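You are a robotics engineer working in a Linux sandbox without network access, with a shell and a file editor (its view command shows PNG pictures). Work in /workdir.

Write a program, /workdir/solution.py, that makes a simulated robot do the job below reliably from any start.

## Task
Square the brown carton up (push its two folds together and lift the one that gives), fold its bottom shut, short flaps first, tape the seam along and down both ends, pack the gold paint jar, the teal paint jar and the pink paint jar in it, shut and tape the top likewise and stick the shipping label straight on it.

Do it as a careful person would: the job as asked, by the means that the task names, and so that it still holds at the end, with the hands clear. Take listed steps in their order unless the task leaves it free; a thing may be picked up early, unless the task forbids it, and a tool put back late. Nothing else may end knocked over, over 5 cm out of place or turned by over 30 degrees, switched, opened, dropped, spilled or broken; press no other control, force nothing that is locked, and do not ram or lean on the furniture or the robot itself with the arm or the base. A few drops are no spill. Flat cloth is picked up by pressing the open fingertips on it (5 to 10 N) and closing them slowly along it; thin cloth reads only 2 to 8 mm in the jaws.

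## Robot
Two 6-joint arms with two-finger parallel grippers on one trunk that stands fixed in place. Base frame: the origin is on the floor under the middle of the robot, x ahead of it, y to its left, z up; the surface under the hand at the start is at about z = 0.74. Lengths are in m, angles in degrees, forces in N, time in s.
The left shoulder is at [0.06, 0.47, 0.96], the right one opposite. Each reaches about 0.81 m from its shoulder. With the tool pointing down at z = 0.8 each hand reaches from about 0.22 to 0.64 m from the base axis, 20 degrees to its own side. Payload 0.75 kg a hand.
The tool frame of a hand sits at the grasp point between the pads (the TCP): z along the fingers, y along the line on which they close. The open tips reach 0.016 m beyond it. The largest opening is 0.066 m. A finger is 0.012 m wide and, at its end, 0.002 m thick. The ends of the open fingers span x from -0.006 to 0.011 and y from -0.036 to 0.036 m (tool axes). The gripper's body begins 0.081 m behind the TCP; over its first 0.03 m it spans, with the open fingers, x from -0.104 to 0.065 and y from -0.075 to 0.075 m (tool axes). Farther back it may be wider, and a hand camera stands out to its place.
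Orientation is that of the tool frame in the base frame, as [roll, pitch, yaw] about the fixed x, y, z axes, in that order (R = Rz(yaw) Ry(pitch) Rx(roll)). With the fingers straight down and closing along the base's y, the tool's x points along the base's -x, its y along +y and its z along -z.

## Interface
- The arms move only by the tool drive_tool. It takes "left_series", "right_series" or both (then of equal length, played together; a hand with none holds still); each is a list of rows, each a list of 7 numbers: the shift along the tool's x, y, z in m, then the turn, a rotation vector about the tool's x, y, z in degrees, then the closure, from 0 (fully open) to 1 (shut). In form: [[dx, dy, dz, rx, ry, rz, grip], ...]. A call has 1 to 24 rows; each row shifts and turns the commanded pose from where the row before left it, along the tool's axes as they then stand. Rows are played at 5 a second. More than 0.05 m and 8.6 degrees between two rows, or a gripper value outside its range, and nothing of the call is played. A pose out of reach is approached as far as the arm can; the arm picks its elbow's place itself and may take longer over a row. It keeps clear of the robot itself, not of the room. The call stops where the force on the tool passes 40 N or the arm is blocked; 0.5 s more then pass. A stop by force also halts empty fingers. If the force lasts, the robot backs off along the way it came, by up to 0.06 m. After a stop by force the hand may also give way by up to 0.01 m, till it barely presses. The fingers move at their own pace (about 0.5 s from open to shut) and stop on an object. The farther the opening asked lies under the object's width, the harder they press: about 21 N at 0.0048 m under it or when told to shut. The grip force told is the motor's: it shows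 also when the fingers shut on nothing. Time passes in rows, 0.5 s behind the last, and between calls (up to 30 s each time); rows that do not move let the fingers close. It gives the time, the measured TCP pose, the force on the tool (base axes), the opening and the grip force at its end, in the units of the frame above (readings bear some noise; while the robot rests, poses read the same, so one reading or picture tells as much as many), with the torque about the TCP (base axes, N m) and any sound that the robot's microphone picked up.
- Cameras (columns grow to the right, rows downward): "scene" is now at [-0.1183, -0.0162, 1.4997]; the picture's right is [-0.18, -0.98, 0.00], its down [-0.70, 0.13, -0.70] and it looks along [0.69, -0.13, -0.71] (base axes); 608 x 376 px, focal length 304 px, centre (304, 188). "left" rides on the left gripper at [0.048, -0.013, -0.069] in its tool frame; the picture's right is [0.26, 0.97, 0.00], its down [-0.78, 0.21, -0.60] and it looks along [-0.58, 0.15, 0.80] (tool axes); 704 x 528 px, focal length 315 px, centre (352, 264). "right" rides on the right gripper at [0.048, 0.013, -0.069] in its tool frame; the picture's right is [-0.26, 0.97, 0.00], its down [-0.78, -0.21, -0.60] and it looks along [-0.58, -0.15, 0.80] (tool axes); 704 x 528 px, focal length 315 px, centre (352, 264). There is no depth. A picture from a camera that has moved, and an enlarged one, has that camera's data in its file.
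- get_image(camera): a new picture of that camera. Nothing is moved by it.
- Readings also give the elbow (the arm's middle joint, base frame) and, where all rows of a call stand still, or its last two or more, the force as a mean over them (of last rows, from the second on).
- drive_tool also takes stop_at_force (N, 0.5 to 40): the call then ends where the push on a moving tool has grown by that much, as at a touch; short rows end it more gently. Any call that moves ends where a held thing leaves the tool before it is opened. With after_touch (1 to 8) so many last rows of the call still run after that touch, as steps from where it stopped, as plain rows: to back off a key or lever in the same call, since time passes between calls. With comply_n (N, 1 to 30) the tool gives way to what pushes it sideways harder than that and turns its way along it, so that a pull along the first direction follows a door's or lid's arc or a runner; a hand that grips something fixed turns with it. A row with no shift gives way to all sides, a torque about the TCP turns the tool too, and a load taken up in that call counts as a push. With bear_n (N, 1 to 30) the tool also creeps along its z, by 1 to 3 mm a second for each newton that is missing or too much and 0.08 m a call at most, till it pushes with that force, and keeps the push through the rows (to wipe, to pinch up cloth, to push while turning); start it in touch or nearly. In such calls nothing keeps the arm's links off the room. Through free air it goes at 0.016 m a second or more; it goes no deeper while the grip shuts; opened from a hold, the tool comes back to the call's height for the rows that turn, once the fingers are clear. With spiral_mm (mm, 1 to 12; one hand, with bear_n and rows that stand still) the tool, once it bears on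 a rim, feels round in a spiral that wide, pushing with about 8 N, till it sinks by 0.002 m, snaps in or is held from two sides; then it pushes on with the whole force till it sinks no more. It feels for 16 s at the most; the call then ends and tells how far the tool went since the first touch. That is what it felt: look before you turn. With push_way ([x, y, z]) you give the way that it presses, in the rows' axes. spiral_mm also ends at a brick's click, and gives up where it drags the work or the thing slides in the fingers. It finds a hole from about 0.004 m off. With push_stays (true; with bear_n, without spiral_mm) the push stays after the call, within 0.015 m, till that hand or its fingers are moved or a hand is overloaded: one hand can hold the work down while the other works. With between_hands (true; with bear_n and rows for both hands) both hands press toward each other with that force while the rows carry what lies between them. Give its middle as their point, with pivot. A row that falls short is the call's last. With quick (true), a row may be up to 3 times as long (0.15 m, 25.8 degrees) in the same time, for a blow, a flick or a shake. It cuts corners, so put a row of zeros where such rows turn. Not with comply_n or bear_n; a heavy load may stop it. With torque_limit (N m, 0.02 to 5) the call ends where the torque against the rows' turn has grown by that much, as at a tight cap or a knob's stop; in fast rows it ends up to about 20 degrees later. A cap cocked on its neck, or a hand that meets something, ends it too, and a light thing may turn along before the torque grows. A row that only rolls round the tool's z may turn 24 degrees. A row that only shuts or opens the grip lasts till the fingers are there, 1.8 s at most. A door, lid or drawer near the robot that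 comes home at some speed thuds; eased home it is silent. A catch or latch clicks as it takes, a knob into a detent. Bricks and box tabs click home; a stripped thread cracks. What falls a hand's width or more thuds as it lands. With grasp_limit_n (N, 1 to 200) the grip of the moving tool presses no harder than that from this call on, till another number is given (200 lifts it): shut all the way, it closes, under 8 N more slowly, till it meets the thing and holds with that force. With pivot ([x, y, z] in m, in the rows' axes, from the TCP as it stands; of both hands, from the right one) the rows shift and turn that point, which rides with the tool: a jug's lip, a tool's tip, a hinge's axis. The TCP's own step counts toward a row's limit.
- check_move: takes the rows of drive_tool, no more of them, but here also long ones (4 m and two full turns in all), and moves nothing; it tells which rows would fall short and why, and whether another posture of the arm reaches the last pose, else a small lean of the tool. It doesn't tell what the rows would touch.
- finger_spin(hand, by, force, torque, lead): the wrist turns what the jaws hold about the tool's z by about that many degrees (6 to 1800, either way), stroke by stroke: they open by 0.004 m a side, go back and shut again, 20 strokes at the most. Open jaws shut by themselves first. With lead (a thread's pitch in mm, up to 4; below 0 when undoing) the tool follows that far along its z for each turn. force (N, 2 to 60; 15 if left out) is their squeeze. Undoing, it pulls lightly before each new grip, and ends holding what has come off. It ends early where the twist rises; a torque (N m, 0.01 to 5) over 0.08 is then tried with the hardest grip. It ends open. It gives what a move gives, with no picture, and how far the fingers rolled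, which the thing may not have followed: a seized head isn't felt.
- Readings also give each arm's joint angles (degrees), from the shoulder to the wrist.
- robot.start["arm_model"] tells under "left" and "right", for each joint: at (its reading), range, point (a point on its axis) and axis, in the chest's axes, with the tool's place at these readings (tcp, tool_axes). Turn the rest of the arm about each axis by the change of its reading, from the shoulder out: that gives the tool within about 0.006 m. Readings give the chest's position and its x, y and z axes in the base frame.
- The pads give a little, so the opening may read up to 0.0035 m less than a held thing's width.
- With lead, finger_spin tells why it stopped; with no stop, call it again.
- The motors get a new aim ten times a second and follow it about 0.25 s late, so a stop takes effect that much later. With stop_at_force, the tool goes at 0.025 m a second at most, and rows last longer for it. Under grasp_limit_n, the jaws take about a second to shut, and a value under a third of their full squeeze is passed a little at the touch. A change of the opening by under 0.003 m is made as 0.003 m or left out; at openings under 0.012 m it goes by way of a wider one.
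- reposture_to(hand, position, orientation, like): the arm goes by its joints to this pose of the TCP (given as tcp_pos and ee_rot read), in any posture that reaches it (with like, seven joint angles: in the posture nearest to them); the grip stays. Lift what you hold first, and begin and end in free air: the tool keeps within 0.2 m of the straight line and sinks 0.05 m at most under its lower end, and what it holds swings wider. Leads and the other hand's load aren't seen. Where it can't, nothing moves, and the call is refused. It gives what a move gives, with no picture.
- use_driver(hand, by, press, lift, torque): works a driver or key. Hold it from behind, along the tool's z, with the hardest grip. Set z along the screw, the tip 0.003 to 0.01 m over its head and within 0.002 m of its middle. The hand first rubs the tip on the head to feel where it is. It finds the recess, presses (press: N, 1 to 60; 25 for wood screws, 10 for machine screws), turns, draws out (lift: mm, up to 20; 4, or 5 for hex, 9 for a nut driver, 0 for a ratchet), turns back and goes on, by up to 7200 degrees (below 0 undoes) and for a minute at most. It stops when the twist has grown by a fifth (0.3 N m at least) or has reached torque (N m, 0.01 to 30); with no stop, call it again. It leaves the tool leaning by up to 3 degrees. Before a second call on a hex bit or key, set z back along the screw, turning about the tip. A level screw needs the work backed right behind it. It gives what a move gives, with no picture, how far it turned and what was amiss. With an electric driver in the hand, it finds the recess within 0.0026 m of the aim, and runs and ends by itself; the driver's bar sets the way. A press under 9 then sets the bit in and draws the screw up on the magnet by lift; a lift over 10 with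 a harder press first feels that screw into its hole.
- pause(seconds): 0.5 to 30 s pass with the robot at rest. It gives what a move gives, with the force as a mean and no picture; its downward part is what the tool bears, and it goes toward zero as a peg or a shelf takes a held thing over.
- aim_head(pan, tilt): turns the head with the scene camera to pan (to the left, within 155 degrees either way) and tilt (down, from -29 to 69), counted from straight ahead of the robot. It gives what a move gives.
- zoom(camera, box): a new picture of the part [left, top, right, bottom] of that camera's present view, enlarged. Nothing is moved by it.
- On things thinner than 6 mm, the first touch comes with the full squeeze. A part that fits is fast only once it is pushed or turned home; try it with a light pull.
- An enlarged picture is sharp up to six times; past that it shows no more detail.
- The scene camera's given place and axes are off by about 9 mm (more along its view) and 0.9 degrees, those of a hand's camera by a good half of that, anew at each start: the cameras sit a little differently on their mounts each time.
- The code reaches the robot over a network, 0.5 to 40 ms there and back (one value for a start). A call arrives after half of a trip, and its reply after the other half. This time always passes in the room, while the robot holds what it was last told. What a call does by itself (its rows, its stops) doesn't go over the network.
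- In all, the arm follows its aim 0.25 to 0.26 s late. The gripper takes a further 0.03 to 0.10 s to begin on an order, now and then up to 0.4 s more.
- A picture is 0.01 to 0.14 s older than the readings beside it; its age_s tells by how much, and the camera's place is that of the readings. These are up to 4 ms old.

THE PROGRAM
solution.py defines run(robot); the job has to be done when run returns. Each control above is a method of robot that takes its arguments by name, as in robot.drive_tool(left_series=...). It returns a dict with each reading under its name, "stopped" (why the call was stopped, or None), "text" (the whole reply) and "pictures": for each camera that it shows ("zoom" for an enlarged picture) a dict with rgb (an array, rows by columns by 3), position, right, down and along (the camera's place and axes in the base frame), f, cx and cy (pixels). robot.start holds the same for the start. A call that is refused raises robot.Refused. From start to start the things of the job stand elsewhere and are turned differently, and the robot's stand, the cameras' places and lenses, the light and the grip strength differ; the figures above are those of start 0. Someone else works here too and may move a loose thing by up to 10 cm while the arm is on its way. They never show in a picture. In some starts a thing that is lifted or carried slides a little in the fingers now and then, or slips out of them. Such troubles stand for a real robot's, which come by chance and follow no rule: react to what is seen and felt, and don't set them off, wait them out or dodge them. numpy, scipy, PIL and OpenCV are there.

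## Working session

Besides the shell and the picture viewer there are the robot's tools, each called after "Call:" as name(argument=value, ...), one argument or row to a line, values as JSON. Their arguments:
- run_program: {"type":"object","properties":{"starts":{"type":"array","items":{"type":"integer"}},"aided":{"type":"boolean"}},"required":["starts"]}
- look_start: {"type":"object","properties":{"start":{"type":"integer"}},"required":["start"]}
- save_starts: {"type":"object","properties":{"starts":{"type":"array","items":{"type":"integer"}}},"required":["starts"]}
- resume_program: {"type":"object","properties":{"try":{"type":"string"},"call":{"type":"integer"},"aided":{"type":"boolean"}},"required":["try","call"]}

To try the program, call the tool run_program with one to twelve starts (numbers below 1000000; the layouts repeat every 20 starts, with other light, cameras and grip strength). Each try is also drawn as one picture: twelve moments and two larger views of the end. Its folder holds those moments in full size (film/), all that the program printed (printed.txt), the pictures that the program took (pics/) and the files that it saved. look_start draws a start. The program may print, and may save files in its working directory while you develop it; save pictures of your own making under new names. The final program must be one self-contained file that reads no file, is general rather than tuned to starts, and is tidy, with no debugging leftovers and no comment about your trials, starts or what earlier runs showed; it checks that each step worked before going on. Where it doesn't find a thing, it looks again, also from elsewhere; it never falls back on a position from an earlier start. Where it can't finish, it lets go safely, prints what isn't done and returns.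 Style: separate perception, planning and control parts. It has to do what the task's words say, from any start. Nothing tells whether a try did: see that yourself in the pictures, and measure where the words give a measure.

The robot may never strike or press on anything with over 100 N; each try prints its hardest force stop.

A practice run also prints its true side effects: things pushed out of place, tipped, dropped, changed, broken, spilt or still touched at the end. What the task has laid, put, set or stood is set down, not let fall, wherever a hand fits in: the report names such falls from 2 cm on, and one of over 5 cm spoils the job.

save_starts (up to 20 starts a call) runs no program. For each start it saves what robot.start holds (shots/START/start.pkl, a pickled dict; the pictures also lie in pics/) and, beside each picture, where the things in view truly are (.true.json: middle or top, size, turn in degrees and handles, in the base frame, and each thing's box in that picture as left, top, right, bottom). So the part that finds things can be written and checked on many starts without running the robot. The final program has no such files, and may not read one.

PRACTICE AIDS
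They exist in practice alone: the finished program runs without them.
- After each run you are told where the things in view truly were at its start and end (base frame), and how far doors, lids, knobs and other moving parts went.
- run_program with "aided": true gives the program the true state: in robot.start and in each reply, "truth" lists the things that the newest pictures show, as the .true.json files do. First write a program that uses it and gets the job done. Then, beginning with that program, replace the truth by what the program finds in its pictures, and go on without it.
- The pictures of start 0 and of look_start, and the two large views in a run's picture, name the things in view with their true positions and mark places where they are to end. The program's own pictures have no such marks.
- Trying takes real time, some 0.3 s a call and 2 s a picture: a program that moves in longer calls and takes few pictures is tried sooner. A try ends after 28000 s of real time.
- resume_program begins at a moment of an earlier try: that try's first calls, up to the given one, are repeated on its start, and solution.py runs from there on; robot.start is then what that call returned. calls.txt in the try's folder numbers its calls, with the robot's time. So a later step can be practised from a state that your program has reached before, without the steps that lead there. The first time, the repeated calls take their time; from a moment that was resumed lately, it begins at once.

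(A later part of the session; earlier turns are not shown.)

```bash
cd /workdir; cat src/d_plan.py
```

```text
# =====================================================================================================
# Planning
# =====================================================================================================

DOWN = axes(-UP, y=(0, 1, 0))
FINGERTIP = vec(0.002, 0, 0.016)


def aimed(azimuth, tilt):
    """Fingers down, and tilted to point toward the azimuth."""
    return rz(azimuth) @ ry(-tilt) @ DOWN


def tip_at(point, R):
    """The tool's pose that puts the middle of the fingertips at the point."""
    return Pose(np.asarray(point) - R @ FINGERTIP, R)


def bearing(hand, point):
    return atan(*(point - shoulder(hand))[1::-1])


def stretch(hand, pose):
    return norm(pose @ (0, 0, -HAND) - shoulder(hand))


def eased(hand, pose, limit=0.58):
    """The pose, leant about the fingertips toward the shoulder as far as the arm's reach needs it."""
    tip = pose @ FINGERTIP
    axis = unit(np.cross(-pose.R[:, 2], shoulder(hand) - tip))
    leant = (tip_at(tip, turn(degrees * axis) @ pose.R) for degrees in range(0, 46, 3))
    return min(leant, key=lambda each: max(stretch(hand, each), limit))


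# ----- where the hands go at the carton ---------------------------------------------------------------

FOLD_TILT = {"left": 36, "right": 33}
LEANING_SKEW, HELD_SKEW, OVERBENT_SKEW = 33.0, 15.0, -50.0


def at_fold(floor, hand, y, z, tilt=None):
    """The shut fingers beside the lying carton, their thin edge along its fold."""
    tilt = FOLD_TILT[hand] if tilt is None else tilt
    return floor @ tip_at((0, y, z), axes((0, -SIDE[hand] * sin(tilt), -cos(tilt)), x=(-1, 0, 0)))


def fold_y(hand):
    return LENGTH / 2 if hand == "left" else -LENGTH / 2 - WIDTH


def beside_fold(floor, hand, gap, z, tilt=None):
    return at_fold(floor, hand, fold_y(hand) + SIDE[hand] * gap, z, tilt)


def on_arc(floor, angle, push=0.0, inward=0.0, z=0.007):
    """The right hand in the fold that rises."""
    radius = WIDTH - inward
    return at_fold(floor, "right", -LENGTH / 2 - 0.002 - radius * cos(angle) + push, z + radius * sin(angle))


def raising(floor, angle, along, z=0.0):
    """The left hand in its fold, which it lifts along the wall's slope."""
    point = LENGTH / 2 + 0.0015 - along * cos(angle) + 0.002 * sin(angle), z + along * sin(angle)
    return at_fold(floor, "left", *point, tilt=np.interp(along, (0, 0.015, 0.035, 0.06), (36, 42, 50, 58)))


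def pinch(carton, hand, out, back=0.0, tilt=None, slant=0.0, aside=0.0, deep=0.02):
    """The grip on the edge of a short flap that is bent out. The hand tilts outward and slants along the edge."""
    s, tilt = SIDE[hand], out if tilt is None else tilt
    edge = carton.hinge("short", hand) @ Pose((0, 0, 0), rx(-out)) @ Pose((s * aside, 0, FLAP), rx(out - tilt))
    z = vec(-s * sin(slant), 0, -cos(slant))
    return edge @ Pose((deep - back) * z, axes(z, y=(0, s, 0)))


def standing_up(lying, standing, slant):
    """The left hand's ways to the lying carton's near flap, round with it and off it. Its grip takes out some skew."""
    def grip(carton, back=0.0):
        return pinch(carton, "left", 6, back, slant=slant, aside=0.058 - 0.011 / cos(slant), deep=0.025)

    way = [grip(carton) for carton in turning(lying.but(skew=HELD_SKEW), standing.but(skew=HELD_SKEW))]
    return ([Pose(grip(lying, back).p, way[0].R) for back in (0.06, 0.03, 0)],
            [pose.shifted(0, 0, 0.008) for pose in way] + [way[-1]], [way[-1].shifted(0, 0, 0.055)])


def turning(first, last, count=6):
    return [first.toward(last, k / count) for k in range(count + 1)]


def behind_flap(carton, kind, hand, angle, radius, slack, up=0.0):
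    """The point behind a flap that is folded in by the angle, in its hinge's frame."""
    off = CARD + slack * cos(min(angle, 90))
    return vec(0, -CARD / 2 - radius * sin(angle) + off * cos(angle), radius * cos(angle) + off * sin(angle) + up)


def push_short(carton, hand, angle, radius=0.052, up=0.0):
    R = axes((0, -sin(25), -cos(25)), x=(0, -1, 0))
    point = behind_flap(carton, "short", hand, angle, radius, 0.006, up)
    return carton.hinge("short", hand) @ Pose(point - R @ (0, 0, FINGERTIP[2]), R)


def crimp(carton, hand, y, z):
    """The open jaws astride the short wall and its flap."""
    return carton.hinge("short", hand) @ tip_at((-0.018, y, z), axes((-sin(12), 0, -cos(12)), x=(1, 0, 0)))


HOLD_AT = -0.045


def on_seam(carton, across, z):
    """The left hand over the seam, its jaws across it."""
    rim = carton.rim
    R = eased("left", tip_at(rim @ (HOLD_AT, 0, -0.013), aimed(rim.yaw - 22, 30)), 0.575).R
    return tip_at(rim @ (HOLD_AT, across, z), R)


def push_long(carton, hand, angle, radius=None, up=0.0):
    hinge = carton.hinge("long", hand)
    if hand == "left":
        radius = 0.052 if radius is None else radius
        slack = 0.002 + (FLAP - radius) * 0.4 * cos(min(angle * 1.6, 90)) / max(cos(angle), 0.3)
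        point = behind_flap(carton, "long", hand, angle, radius, slack, up)
        return tip_at(hinge @ (point + (HOLD_AT, 0, 0)), on_seam(carton, 0, 0).R)
    point = behind_flap(carton, "long", hand, angle, 0.045 if radius is None else radius, 0.004, up)
    return hinge @ tip_at(point - (HOLD_AT + 0.016, 0, 0), rz(28) @ axes((0, -sin(41), -cos(41)), x=(1, 0, 0)))


def beside_seam(carton, along, across, z):
    """The left hand on its flap, leaning out of the tape gun's way."""
    return carton.rim @ tip_at((along, across, z), rx(-45) @ aimed(0, 10))


def hug(carton, hand, first, last, gap, lift=0.0):
    """The open fingertips on a short wall, set for a move from the first carton to the last."""
    out = vec(-SIDE[hand], 0, 0)
    down = unit(-first.pose.R[2] - last.pose.R[2])
    R = axes(down * sin(42) - out * cos(42), x=down + out)
    middle = vec(0, 0, 0.008 if first.roll == LYING else 0)
    return (carton.pose @ Pose(middle + out * (LENGTH / 2 + CARD + gap) - R @ (-0.006, 0, 0.016), R)).shifted(0, 0, lift)


# ----- the jars ---------------------------------------------------------------------------------------

JAR_GRIP = 0.061
# Where each jar is let down and where it ends, along and across the seam, and the hand's azimuth and tilt.
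BERTHS = (((0, 0.036), (-0.002, 0.053), 0, 15), ((0, -0.036), (-0.002, -0.053), 180, 15), ((0.024, 0), (0.006, 0), 180, 8))


def jar_grip(foot, azimuth, tilt, up=0.0):
    return Pose(foot + (JAR_GRIP + up) * UP, aimed(azimuth, tilt))


def tilt_for(hand, *feet):
    """The least tilt with which the hand reaches jars at these places."""
    return min(range(0, 46, 5), key=lambda tilt: max(
        0.575, *(stretch(hand, jar_grip(foot, bearing(hand, foot), tilt, up)) for foot in feet for up in (0, 0.09))))


def in_berth(carton, berth, spot, up):
    floor = carton.pose @ (*spot, 0)
    return jar_grip(vec(*floor[:2], TABLE + CARD), carton.heading + berth[2], berth[3], up)


# ----- the tape gun -----------------------------------------------------------------------------------

def handle_grip(pitch, along=-0.197, across=0.0315, up=-0.006):
    """The tool in the gun's frame."""
    return Pose((along, across, up), axes((sin(pitch), 0, -cos(pitch)), y=(0, -1, 0)))


# The gun is taken at 35 degrees, and swings down in the jaws till it rests against the hand.
TAKING_GRIP, WORKING_GRIP = handle_grip(35), handle_grip(49, -0.205, 0.035, -0.008)


def gun_pickup(gun):
    """The ways down to the handle, up with the gun on its nose, and round till its roll faces the work."""
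    grip = gun @ TAKING_GRIP.p
    yaw = max(gun.yaw, bearing("right", grip) + 16)

    def at(pitch, swing=0.0, up=0.0, lag=0.0):
        nose = rz(yaw + swing) @ ry(pitch) @ (vec(0.012, 0.0315, -GUN_AXIS_HEIGHT) - TAKING_GRIP.p)
        return Pose((*grip[:2], TABLE - nose[2] + up), rz(yaw + swing) @ ry(lag) @ TAKING_GRIP.R)

    return ([at(0, up=0.065), at(0)], [at(pitch, pitch / 2) for pitch in (10, 20, 30, 34)],
            [at(pitch, swing, up, pitch - 26) for pitch, swing, up in
             ((50, 35, 0.05), (65, 70, 0.1), (65, 100, 0.14), (65, 130, 0.14))])


def roller_at(carton, along, z, lean, across=0.0):
    """The gun's frame with the roller over the seam; the handle leans toward the robot."""
    return carton.rim @ Pose((along, across, z), ry(-lean) @ np.column_stack([(0, 0, -1), (1, 0, 0), (0, -1, 0)]))


TAPE_ROUTE = ((0.17, 0.03, -10), (0.15, -0.025, -25), (0.11, -0.025, -25), (0.1, 0.035, 8), (0.1, 0.01, 8),
              (-0.095, 0.01, 8), (-0.138, 0.025, 50), (-0.135, -0.015, 68), (-0.12, -0.045, 66), (-0.16, 0.06, 15))


# ----- the label --------------------------------------------------------------------------------------

LABEL_PINCH = -0.04


def label_grip(label, tilt, along=0.0, up=0.0, back=0.0, azimuth=0.0):
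    """The jaws above and below the label's near end."""
    R = rz(azimuth) @ ry(tilt) @ axes((1, 0, 0), y=UP)
    return label @ Pose(vec(LABEL_PINCH + along, 0, up) - R @ (FINGERTIP + (0, 0, back)), R)


def label_place(carton):
    """On the left half of the top, lying along the seam."""
    return carton.rim @ Pose((0, 0.031, 0.002))


def on_label(label, along, across, z):
    return label @ tip_at((along, across, z), rz(135) @ aimed(0, 25))


# ----- room to move -----------------------------------------------------------------------------------

# Balls (x, y, z, radius) that fill a hand, in its tool frame, and the tape gun, in its own.
HAND_BALLS = np.array([(0, 0.057, -0.092, 0.02), (0, -0.057, -0.092, 0.02), (0, 0.025, -0.098, 0.028),
                       (0, -0.025, -0.098, 0.028), (-0.082, 0, -0.108, 0.03), (-0.045, 0, -0.11, 0.026),
                       (0.052, 0.013, -0.072, 0.014), (0.052, -0.013, -0.072, 0.014), (0, 0, -0.14, 0.035),
                       (0, 0, -0.2, 0.045), (0.002, 0, -0.045, 0.022), (0.002, 0, -0.015, 0.012), (0.002, 0, 0.01, 0.004)])
GUN_BALLS = np.array([(-0.108 + 0.028 * cos(a), 0.06 + 0.028 * sin(a), 0, 0.031) for a in range(0, 360, 60)]
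                     + [(x, 0.033, 0, 0.019) for x in (-0.18, -0.23, -0.275)] + [(0, 0, z, 0.015) for z in (-0.015, 0.015)])


def balls_at(pose, balls):
    return np.column_stack([pose @ balls[:, :3], balls[:, 3]])


def arm_balls(hand, pose, joints):
    """The hand and the forearm."""
    wrist = pose @ (0, 0, -HAND)
    elbow = shoulder(hand) + rz(-SIDE[hand] * joints[0]) @ ry(joints[1] + ELBOW_OFFSET) @ UP * UPPER_ARM
    forearm = [(*(wrist + share * (elbow - wrist)), 0.035) for share in (0.25, 0.5)]
    return np.vstack([balls_at(pose, HAND_BALLS), forearm])


def carton_balls(carton):
    corners = carton.shape[:, [0, 1, 4, 5]]
    points = np.concatenate([corners, (corners + corners[:, [2, 3, 0, 1]]) / 2]).reshape(-1, 3)
    return np.column_stack([points, np.zeros(len(points))])


def shortfall(have, comfortable):
    return np.maximum(0.0, 1 - have / comfortable) ** 2


class Room:
    """What stands about on the table, as columns, and how hard it makes a move."""

    CELL, CORNER, CELLS = 0.008, vec(0.0, -0.9, TABLE), (110, 230, 40)

    def __init__(self, shape, table_edge):
        self.table_edge = table_edge
        heights = np.zeros(self.CELLS[:2], np.float32)
        for part in sorted(PLATE + list(shape), key=lambda part: part[:, 2].max()):
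            corners = np.int32((part[:, 1::-1] - self.CORNER[1::-1]) / self.CELL * 16)
            cv2.fillConvexPoly(heights, cv2.convexHull(corners), part[:, 2].max() - TABLE, cv2.LINE_8, 4)
        solid = np.arange(self.CELLS[2]) * self.CELL < heights[..., None]
        self.distance = (ndimage.distance_transform_edt(~solid) - ndimage.distance_transform_edt(solid)) * self.CELL

    def gap(self, balls):
        cells = ((balls[:, :3] - self.CORNER) / self.CELL).T
        return (ndimage.map_coordinates(self.distance, cells, order=1, mode="nearest") - balls[:, 3]).min()

    def carton_strain(self, *cartons):
        """About 1 where the carton touches something or comes near to falling off the table."""
        return max(shortfall(self.gap(carton_balls(carton)), 0.025) + shortfall(carton.x - self.table_edge - 0.065, 0.025)
                   for carton in cartons)

    def strain(self, hand, poses, grip=None, comfortable=0.025):
        """About 1 where the arm, going through the poses, touches something or is at the end of its reach or a joint."""
        options = postures(hand, poses)
        balls = [arm_balls(hand, pose, joints) for pose, joints in zip(poses, options[0])]
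        balls += [balls_at(pose @ grip.inverse(), GUN_BALLS) for pose in poses if grip is not None]
        return (shortfall(self.gap(np.vstack(balls)), comfortable)
                + shortfall(0.602 - max(stretch(hand, pose) for pose in poses), 0.025)
                + shortfall(max(map(joint_spare, options)), 12))

    def both(self, way):
        return sum(self.strain(hand, way(hand)) for hand in HANDS)


def easiest(strain, usual, steps, *others):
    """The numbers near the usual ones with the least strain; the search also sets out from the others."""
    def score(x):
        return -strain(x) - 0.004 * np.sum(((x - usual) / steps) ** 2)

    return max((climb(score, start, steps, 2) for start in (usual, *others)), key=lambda result: result[1])[0]


# ----- the ways to and from the work ------------------------------------------------------------------

CLEAR_HEIGHT = 1.03
PARKED = vec(-45, -20, 85)


def raised(hand, joints):
    """The joints that hold the hand as these do, but above everything on the table."""
    pose = tool_at(hand, joints)
    balls = balls_at(pose, HAND_BALLS)
    pose = pose.shifted(0, 0, max(0.0, CLEAR_HEIGHT - (balls[:, 2] - balls[:, 3]).min()))
    wrist = pose @ (0, 0, -HAND) - shoulder(hand)
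    excess = norm(wrist[:2]) - np.sqrt(0.575 ** 2 - wrist[2] ** 2)
    pose = pose.shifted(-unit(wrist * (1, 1, 0)) * max(0.0, excess))
    return np.clip(joints_near(hand, pose, joints), JOINT_RANGE[:, 0] + 3, JOINT_RANGE[:, 1] - 3)


def way_out(hand, joints):
    """Up, and out to the side, where the arm hides nothing."""
    up = raised(hand, joints)
    return [up, np.r_[PARKED, up[3:]]]


def rows_between(hand, first, last, pace):
    """How many rows it takes to turn the joints evenly from the first to the last."""
    poses = [tool_at(hand, first + k / 8 * (last - first)) for k in range(9)]
    steps = [before.inverse() @ after for before, after in zip(poses, poses[1:])]
    return int(max(np.abs(last - first).max() / 9, *(8 * max(norm(s.p) / 0.042, norm(turn_of(s.R)) / 7.5) for s in steps)) / pace) + 1


def posture_for(hand, path):
    """Joints for the first pose from which the path can be played, with the forearm twisted little if that will do."""
    return max(postures(hand, between(path)), key=lambda joints: min(joint_spare(joints), 20) - abs(joints[0, 3]) / 30)[0]


def way_in(hand, path):
    """From the side to the first pose of a path."""
    joints = posture_for(hand, path)
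    return way_out(hand, joints)[::-1] + [joints]


# ----- the places at which the work is done -----------------------------------------------------------

def plan_parking(room, bare, foot):
    """The nearest spot out of the work's way for a jar; bare tells how much of a spot's ground is bare table."""
    spots = [vec(x, y, TABLE) for x in np.arange(room.table_edge + 0.06, 0.5, 0.02) for y in np.arange(0.3, 0.8, 0.02)]
    free = [spot for spot in spots if room.gap(np.array([(*spot[:2], TABLE + 0.03, 0)])) > 0.075 and bare(spot) > 0.9]
    return min(free, key=lambda spot: norm(spot - foot) + abs(spot[0] - 0.36), default=None)


def opening_strain(room, flat, along):
    floor, leaning = flat.floor @ Pose((along, 0, 0)), flat.skewed(LEANING_SKEW)
    ways = {"left": [beside_fold(floor, "left", 0.018, 0), raising(floor, 80, 0.035), raising(floor, 115, 0.06)],
            "right": [beside_fold(floor, "right", 0.018, 0), on_arc(floor, 60), on_arc(floor, 115)]}
    return (room.carton_strain(flat, flat.skewed(-26.0)) + room.both(ways.get) + shortfall(0.045 - abs(along), 0.035)
            + min(room.strain("left", standing_up(leaning, leaning, slant)[0]) for slant in (45, 57)))


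def plan_opening(room, flat):
    """Where the flat carton is opened, which is where it lies if that will do, and how far along the folds."""
    along = easiest(lambda x: opening_strain(room, flat, x[0]), vec(0), vec(0.01))[0]
    if opening_strain(room, flat, along) < 0.15:
        return flat, along
    best = easiest(lambda x: opening_strain(room, flat.at(x), x[3]), vec(*flat.place, 0), vec(0.02, 0.04, 8, 0.01),
                   vec(max(0.35, room.table_edge + 0.12), max(flat.y, -0.17), 0, 0))
    return flat.at(best), best[3]


def sliding_strain(room, flat, goal, tilts, along):
    floors = [carton.floor @ Pose((along, 0, 0)) for carton in (flat, goal)]
    return shortfall(0.1 - abs(along), 0.04) + sum(
        room.strain(hand, [beside_fold(floor, hand, 0.016, 0, tilt) for floor in floors]) for hand, tilt in zip(HANDS, tilts))


def plan_sliding(room, flat, goal):
    """The two hands' tilts, and their place along the folds."""
    *tilts, along = easiest(lambda x: sliding_strain(room, flat, goal, x[:2], x[2]), vec(22, 22, 0), vec(5, 5, 0.02))
    return dict(zip(HANDS, tilts)), along


def standing_strain(room, lying, standing, slant):
    overbent = standing.but(skew=OVERBENT_SKEW)
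    return (room.carton_strain(*turning(lying, standing, 3), overbent)
            + room.strain("left", sum(standing_up(lying, standing, slant), []))
            + room.both(lambda hand: [pinch(standing, hand, 2, 0.045, 12), pinch(overbent, hand, 12)]))


def plan_standing(room, lying):
    """Where the lying carton is stood up, and the hand's slant for it."""
    standing = lying.but(roll=STANDING)
    best = easiest(lambda x: standing_strain(room, lying, standing.at(x), x[3]), vec(0.36, -0.02, 25, 45), vec(0.015, 0.03, 6, 3))
    return standing.at(best), best[3]


def taping_strain(room, carton):
    shut = carton.but(flaps=FLAPS_SHUT)
    left = [on_seam(shut, 0, -0.013), push_long(carton, "left", -30, 0.07, 0.03), beside_seam(shut, 0, 0.05, 0)]
    right = [push_long(carton, "right", -30, 0.07, 0.03), push_long(carton, "right", 90)]
    return (room.carton_strain(carton) + room.strain("left", left) + room.strain("right", right)
            + room.strain("right", [roller_at(shut, *point) @ WORKING_GRIP for point in TAPE_ROUTE], WORKING_GRIP)
            + room.both(lambda hand: [pinch(carton, hand, 10, 0.045)])
            + room.both(lambda hand: [push_short(carton, hand, -25, 0.06), push_short(carton, hand, 97)])
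            + room.both(lambda hand: [crimp(carton, hand, -0.015, z) for z in (0.055, -0.025)]))


def hug_strain(room, first, last):
    way = turning(first, last, 2)
    return room.carton_strain(*way) + room.both(
        lambda hand: [hug(way[0], hand, first, last, 0.035), hug(way[1], hand, first, last, 0, 0.022),
                      hug(way[2], hand, first, last, 0.035)])


def lying_after(taped):
    """The carton with its taped end up, told from its open end."""
    return taped.but(roll=UPSIDE_DOWN, flaps=FLAPS_OPEN, other_flaps=FLAPS_SHUT)


def plan_taping(room, carton):
    """Where the standing carton is shut and taped."""
    def strain(x):
        upside_down = lying_after(carton.at(x))
        turned = upside_down.but(roll=LYING)
        tipping = room.both(lambda hand: [hug(upside_down, hand, upside_down, turned, 0.035)])
        return taping_strain(room, carton.at(x)) + (tipping if carton.other_flaps == FLAPS_OPEN else 0)

    return carton.at(easiest(strain, vec(0.385, -0.11, 52), vec(0.015, 0.03, 5)))


def packing_strain(room, carton):
    berths = sum(room.strain("left", [in_berth(carton, berth, berth[0], 0.19), in_berth(carton, berth, berth[1], 0)])
                 for berth in BERTHS)
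    return berths + room.both(lambda hand: [pinch(carton, hand, 10, 0.045)])


def plan_hug(room, carton):
    """Where the next quarter turn of the carton ends."""
    turned = carton.but(roll=carton.roll + 90)
    upright = carton.but(roll=STANDING)

    def strain(x):
        if turned.roll == STANDING:
            return hug_strain(room, carton, turned.at(x)) + packing_strain(room, turned.at(x))
        return hug_strain(room, carton, turned.at(x)) + hug_strain(room, turned.at(x), upright.at(x))

    usual = vec(0.385, 0.02, 0) if turned.roll == STANDING else vec(0.4, -0.03, 10)
    return turned.at(easiest(strain, usual, vec(0.015, 0.04, 8)))


def label_route(label, tilt, azimuth):
    return [label_grip(label, tilt, back=0.04, azimuth=azimuth), label_grip(label, tilt, azimuth=azimuth),
            label_grip(label, tilt, -0.06, 0.04, azimuth=azimuth)]


def plan_label(room, label):
    """The hand's tilt and azimuth for taking the label, and the strain of it."""
    def strain(x):
        return room.strain("left", label_route(label, *x), comfortable=0.015)

    best = easiest(strain, vec(15, 0), vec(3, 4))
    return best, strain(best)
```

```bash
cd /workdir; cat src/e_control.py src/z_dev.py tools/b.sh tools/m.sh
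```

```text
# =====================================================================================================
# Control
# =====================================================================================================

OPEN, SHUT = 0.0, 1.0
FULL_OPENING = 0.066
EASING = (0.015, 0.006, 0.002)


class Trouble(Exception):
    """A step did not work."""


def closure(opening):
    return 1 - opening / FULL_OPENING


def both(way):
    return {hand: way(hand) for hand in HANDS}


class Arm:
    """Turns wanted poses into rows. Each joint is led by its friction and its sag, so that it gets there."""

    def __init__(self, hand, pose, joints):
        self.hand, self.grip, self.trim = hand, OPEN, np.zeros(6)
        self.restart(pose, joints)

    def restart(self, pose, joints):
        self.want = self.sent = pose
        self.joints, self.way = joints_near(self.hand, pose, joints), np.zeros(6)

    def led(self):
        """What to ask for so that the tool comes to rest at the wanted pose."""
        out = norm((self.want @ (0, 0, -0.1) - shoulder(self.hand))[:2])
        friction = vec(0.14, 0.12 + 2.1 * out, 0.46, 0.18, 0.25, 0.2)
        sag = vec(0, 3.35 * out - 0.27, 0.42, 0, 0, 0)
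        return tool_at(self.hand, self.joints + self.way * friction - sag - self.trim)

    def row_to(self, pose, grip):
        joints = joints_near(self.hand, pose, self.joints)
        self.way = np.clip(self.way + wrap(joints - self.joints) / 0.15, -1, 1)
        self.want, self.joints, self.grip = pose, joints, grip
        step = self.sent.inverse() @ self.led()
        shift, rotation = step.p, turn_of(step.R)
        share = min(1, 0.049 / max(norm(shift), 1e-9), 8.5 / max(norm(rotation), 1e-9))
        self.sent = self.sent @ Pose(share * shift, turn(share * rotation))
        return [float(x) for x in (*(share * shift), *(share * rotation), grip)]

    def learn_trim(self, measured):
        joints = joints_near(self.hand, measured, self.joints)
        self.trim = np.clip(self.trim + 0.8 * wrap(joints - self.joints), -2.5, 2.5)
        self.joints = joints


class Arms:
    """Moves the hands through poses in the base frame."""

    def __init__(self, robot):
        self.robot, self.reading, self.sounds = robot, robot.start, []
        self.arms = both(lambda hand: Arm(hand, self.pose(hand), self.joints(hand)))

    def call(self, name, **arguments):
        self.reading = getattr(self.robot, name)(**arguments)
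        for line in self.reading["text"].splitlines():
            if line.startswith("heard:"):
                self.sounds += line[6:].replace(",", " ").split()

    def pose(self, hand):
        R = Rotation.from_euler("xyz", self.reading[hand + "_ee_rot"], degrees=True).as_matrix()
        return Pose(self.reading[hand + "_tcp_pos"], R)

    def joints(self, hand):
        return np.delete(self.reading[hand + "_joint angles"], 2)

    def tip(self, hand):
        return self.pose(hand) @ FINGERTIP

    def want(self, hand):
        return self.arms[hand].want

    def lag(self, hand):
        """What the hand is short of the wanted place; it grows with the push on what the hand touches."""
        return self.want(hand).p - self.pose(hand).p

    def opening(self, hand):
        return self.reading[hand + "_width"]

    def play(self, rows, **arguments):
        """Plays rows of a pose and a closure for each hand that moves."""
        while rows:
            series = {hand + "_series": [self.arms[hand].row_to(*row[hand]) for row in rows[:24]] for hand in rows[0]}
            self.call("drive_tool", **series, **arguments)
            stopped = self.reading["stopped"]
            for hand in rows[0]:
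                arm = self.arms[hand]
                if stopped:
                    arm.restart(self.pose(hand), self.joints(hand))
                elif f"{hand} hand out of reach" in self.reading["text"]:
                    arm.restart(self.pose(hand), self.joints(hand))
                    arm.sent = arm.led()
                arm.joints = joints_near(hand, arm.want, self.joints(hand))
            if stopped and "left the tool" not in stopped:
                raise Trouble("a hand met something")
            row = re.search(r"row (\d+)", stopped or "")
            rows = rows[min(int(row[1]), max(len(rows) - 1, 1)) if row else 24:]

    def move(self, step=0.03, swing=6.0, **arguments):
        """left, right: a pose, a closure or a list of these; both lists are played together, entry by entry."""
        paths = {hand: arguments.pop(hand) for hand in HANDS if hand in arguments}
        paths = {hand: path if isinstance(path, list) else [path] for hand, path in paths.items()}
        now = {hand: (self.want(hand), self.arms[hand].grip) for hand in paths}
        rows, last = [], max(map(len, paths.values())) - 1
        for index in range(last + 1):
            goal, count, size = {}, 1, 0
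            for hand, path in paths.items():
                entry, (pose, grip) = path[min(index, len(path) - 1)], now[hand]
                goal[hand] = (entry, grip) if isinstance(entry, Pose) else (pose, entry)
                way = pose.inverse() @ goal[hand][0]
                shift, angle = norm(way.p), norm(turn_of(way.R))
                needed = max(shift / step, angle / swing, wrist_travel(hand, pose, goal[hand][0]) / 9)
                count, size = max(count, int(np.ceil(needed - 1e-6))), max(size, shift + 0.003 * angle)
            shares = [(k + 1) / count for k in range(count)]
            if index == last:
                shares[-1:] = [1 - left / size for left in EASING if left < 0.7 * size / count] + [1]
            rows += [{hand: (now[hand][0].toward(pose, share), grip) for hand, (pose, grip) in goal.items()}
                     for share in shares]
            now = goal
        self.play(rows, **arguments)

    def glide(self, pace=1.0, **ways):
        """left, right: lists of joints, between which each joint turns evenly."""
        rows, now = [], {hand: self.arms[hand].joints for hand in ways}
        for leg in zip(*ways.values()):
            goal = dict(zip(ways, leg))
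            count = max(rows_between(hand, now[hand], goal[hand], pace) for hand in ways)
            shares = [(k + 1) / count for k in range(count)]
            rows += [{hand: (tool_at(hand, now[hand] + share * (goal[hand] - now[hand])), self.arms[hand].grip)
                      for hand in ways} for share in shares]
            now = goal
        self.play(rows)

    def park(self, *hands):
        """Takes the hands up and out to the sides, and there brings the robot's own aim into step with ours."""
        hands = hands or HANDS
        for hand in hands:
            self.arms[hand].trim = np.zeros(6)
        self.glide(**{hand: way_out(hand, self.arms[hand].joints) for hand in hands})
        for hand in hands:
            pose, joints = self.want(hand), self.arms[hand].joints
            self.call("reposture_to", hand=hand, position=pose.p.tolist(), like=np.insert(joints, 2, 0).tolist(),
                      orientation=Rotation.from_matrix(pose.R).as_euler("xyz", degrees=True).tolist())
            self.arms[hand].restart(pose, joints)

    def approach(self, grip, **paths):
        """From the sides to the first pose of each path, in a posture from which the rest can be played."""
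        for hand in paths:
            self.arms[hand].grip = grip
        self.glide(**{hand: way_in(hand, path) for hand, path in paths.items()})

    def settle(self, *hands):
        """In free air: takes out what is left between the wanted and the read pose."""
        for _ in range(2):
            off = [hand for hand in hands if norm(self.lag(hand)) > 0.003]
            for hand in off:
                self.arms[hand].learn_trim(self.pose(hand))
            if off:
                self.move(**{hand: self.want(hand) for hand in off})

    def feel(self, reach, lag=0.0032, together=False, **ways):
        """Moves each hand on along its way till it is held back; if together, all go on till all are."""
        for _ in range(int(reach / 0.004) + 1):
            free = [hand for hand, way in ways.items() if self.lag(hand) @ way < lag]
            if not free:
                return
            self.move(**{hand: self.want(hand).shifted(0.004 * ways[hand]) for hand in (ways if together else free)})
        raise Trouble("a hand felt nothing where it should")

# ---------------- development harness (not part of the final program) ----------------
import pickle, os, json, time, traceback
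np.set_printoptions(precision=4, suppress=True, linewidth=200)
_LOG = open('log.txt', 'w')
def log(*a): print(*a, file=_LOG, flush=True)
class Spy:
    """wraps robot: counts calls, keeps truth, logs"""
    def __init__(s, robot):
        s._r = robot; s.start = robot.start; s.Refused = robot.Refused; s.n = 0; s.T = {}; s.fresh = {}; s.c = None; s.upd(robot.start); s.tag = ''
    def upd(s, r):
        if r.get('truth'):
            s.fresh = {t['name']: t for t in r['truth']}; s.T.update(s.fresh)
    def __getattr__(s, name):
        def f(**kw):
            r = getattr(s._r, name)(**kw); s.n += 1; s.upd(r)
            if name in ('drive_tool', 'reposture_to') and s.c is not None:
                for h in HANDS:
                    if h + '_series' in kw:
                        p = np.array(r[h + '_tcp_pos']); w = s.c.want(h); R = Rotation.from_euler('xyz', r[h + '_ee_rot'], degrees=True).as_matrix()
                        log(f"#{s.n} t={r['time_s']} {h[0]} p={np.round(p,3)} e={np.round((p-w.p)*1000).astype(int)} r={np.round(turn_of(R@w.R.T)).astype(int)} F={np.round(r[h+'_ft_force']).astype(int)} w={r[h+'_width']} g={r[h+'_gripper_force']:.0f} room={joint_room(h,w):.0f}")
                extra = [l for l in r['text'].split('\n') if 'joints allow' not in l and 'stops so far' not in l and 'mean force' not in l and l.split(':')[0].replace('left_','').replace('right_','') not in ('stopped','time_s','tcp_pos','ee_rot','ft_force','ft_torque','width','gripper_force','joint angles','elbow','chest position','chest axes','head pan, tilt')]
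                if r['stopped'] or any(extra): log('   !!', r['stopped'], extra)
            elif 'heard' in r.get('text',''): log(f'   !! ({name} #{s.n})',[l for l in r['text'].split('\n') if 'heard' in l])
            return r
        return f
    def carton(s, tag=''):
        o = []; fl = []
        for n, t in s.fresh.items():
            if n == 'brown carton': o.insert(0, f"C{t['centre']} yaw{t['yaw']} tilt{t['tilt']}")
            elif n.startswith('brown carton') and 'now' in t:
                k = ''.join(w[0] for w in n.split()[2:])
                if abs(t['now']) > .7: fl.append(k + f"={t['now']:.0f}")
            elif n != 'brown carton inside' and n.startswith('brown carton') or 'tape' in n and 'gun' not in n: o.append(str(t))
        log('   TRUTH', tag, ' '.join(o + sorted(fl)))
def project(p, X):
    d = np.asarray(X, float) - p['position']; z = d @ p['along']
    return np.stack([p['cx'] + p['f'] * (d @ p['right']) / z, p['cy'] + p['f'] * (d @ p['down']) / z], -1)
class Dev:
    def __init__(s, robot, state=None):
        s.spy = Spy(robot); s.c = Control(s.spy); s.spy.c = s.c; s.view = robot.start['pictures'].get('scene'); s.v = {}
        if state:
            d = pickle.load(open(state, 'rb')); s.spy.n = d['n']; s.view = d['view']; s.v = d['v']; s.spy.T = {**d['T'], **s.spy.T}
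            for h in HANDS:
                a = s.c.arms[h]
                for k, v in d['arms'][h].items(): setattr(a, k, Pose(*v) if k in ('want', 'sent') else v)
    def save(s, name):
        arms = {h: {k: ((v.p, v.R) if isinstance(v, Pose) else v) for k, v in vars(a).items()} for h, a in s.c.arms.items()}
        view = {k: v for k, v in s.view.items() if k != 'rgb'}
        pickle.dump(dict(j={h: np.delete(s.c.reading[h + '_joint angles'], 2) for h in HANDS}, n=s.spy.n, view=view, v=s.v, arms=arms, T=s.spy.T), open(f'st_{name}.pkl', 'wb')); log(f'=== saved {name} at call {s.spy.n}')
    def aim(s, pan, tilt):
        s.c.call('aim_head', pan=pan, tilt=tilt); s.view = s.pic('scene')
    def pic(s, cam): return s.c.call('get_image', camera=cam)['pictures'][cam]
    def zoom(s, X, half):
        p = s.view; u, v = project(p, X); w = half * p['f'] / ((np.asarray(X) - p['position']) @ p['along']); H, W = 376, 608; hh = w * H / W
        u = np.clip(u, w, W - w); v = np.clip(v, hh, H - hh)
        return s.c.call('zoom', camera='scene', box=[int(u - w), int(v - hh), int(u + w), int(v + hh)])['pictures']['zoom']
#!/bin/bash
cd /workdir; cat src/a_geom.py src/e_control.py src/z_dev.py dev/common.py ${1:-dev/x.py} > solution.py; python3 -m py_compile solution.py
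#!/bin/bash
# m.sh n cols width : montage of the last n pictures of the last run + condensed log
cd /workdir; R=$(ls -d runs/* | tail -1); python3 tools/mont.py v/a.png ${2:-3} ${3:-480} $(ls $R/pics/*.png | tail -${1:-6})
grep -E "${4:-#|TRUTH|saved|!!|>>}" $R/log.txt | sed -E 's/C\[.*tilt[0-9]+//; s/res=[0-9.]+//; s/ bw=[0-9]+//; s/ rw=[0-9]+//; s/ +/ /g; s/TRUTH //; s/ [lrbf][tb]f=-?[0-3]\b//g; s/ room=[0-9]{2}//; s/ t=[0-9.]+//; s/\[ /[/g' | sed -E "s/ p=\[[^]]*\]//; s/ g=[0-9]+//; s/!! None /!! /" | cut -c1-200
```

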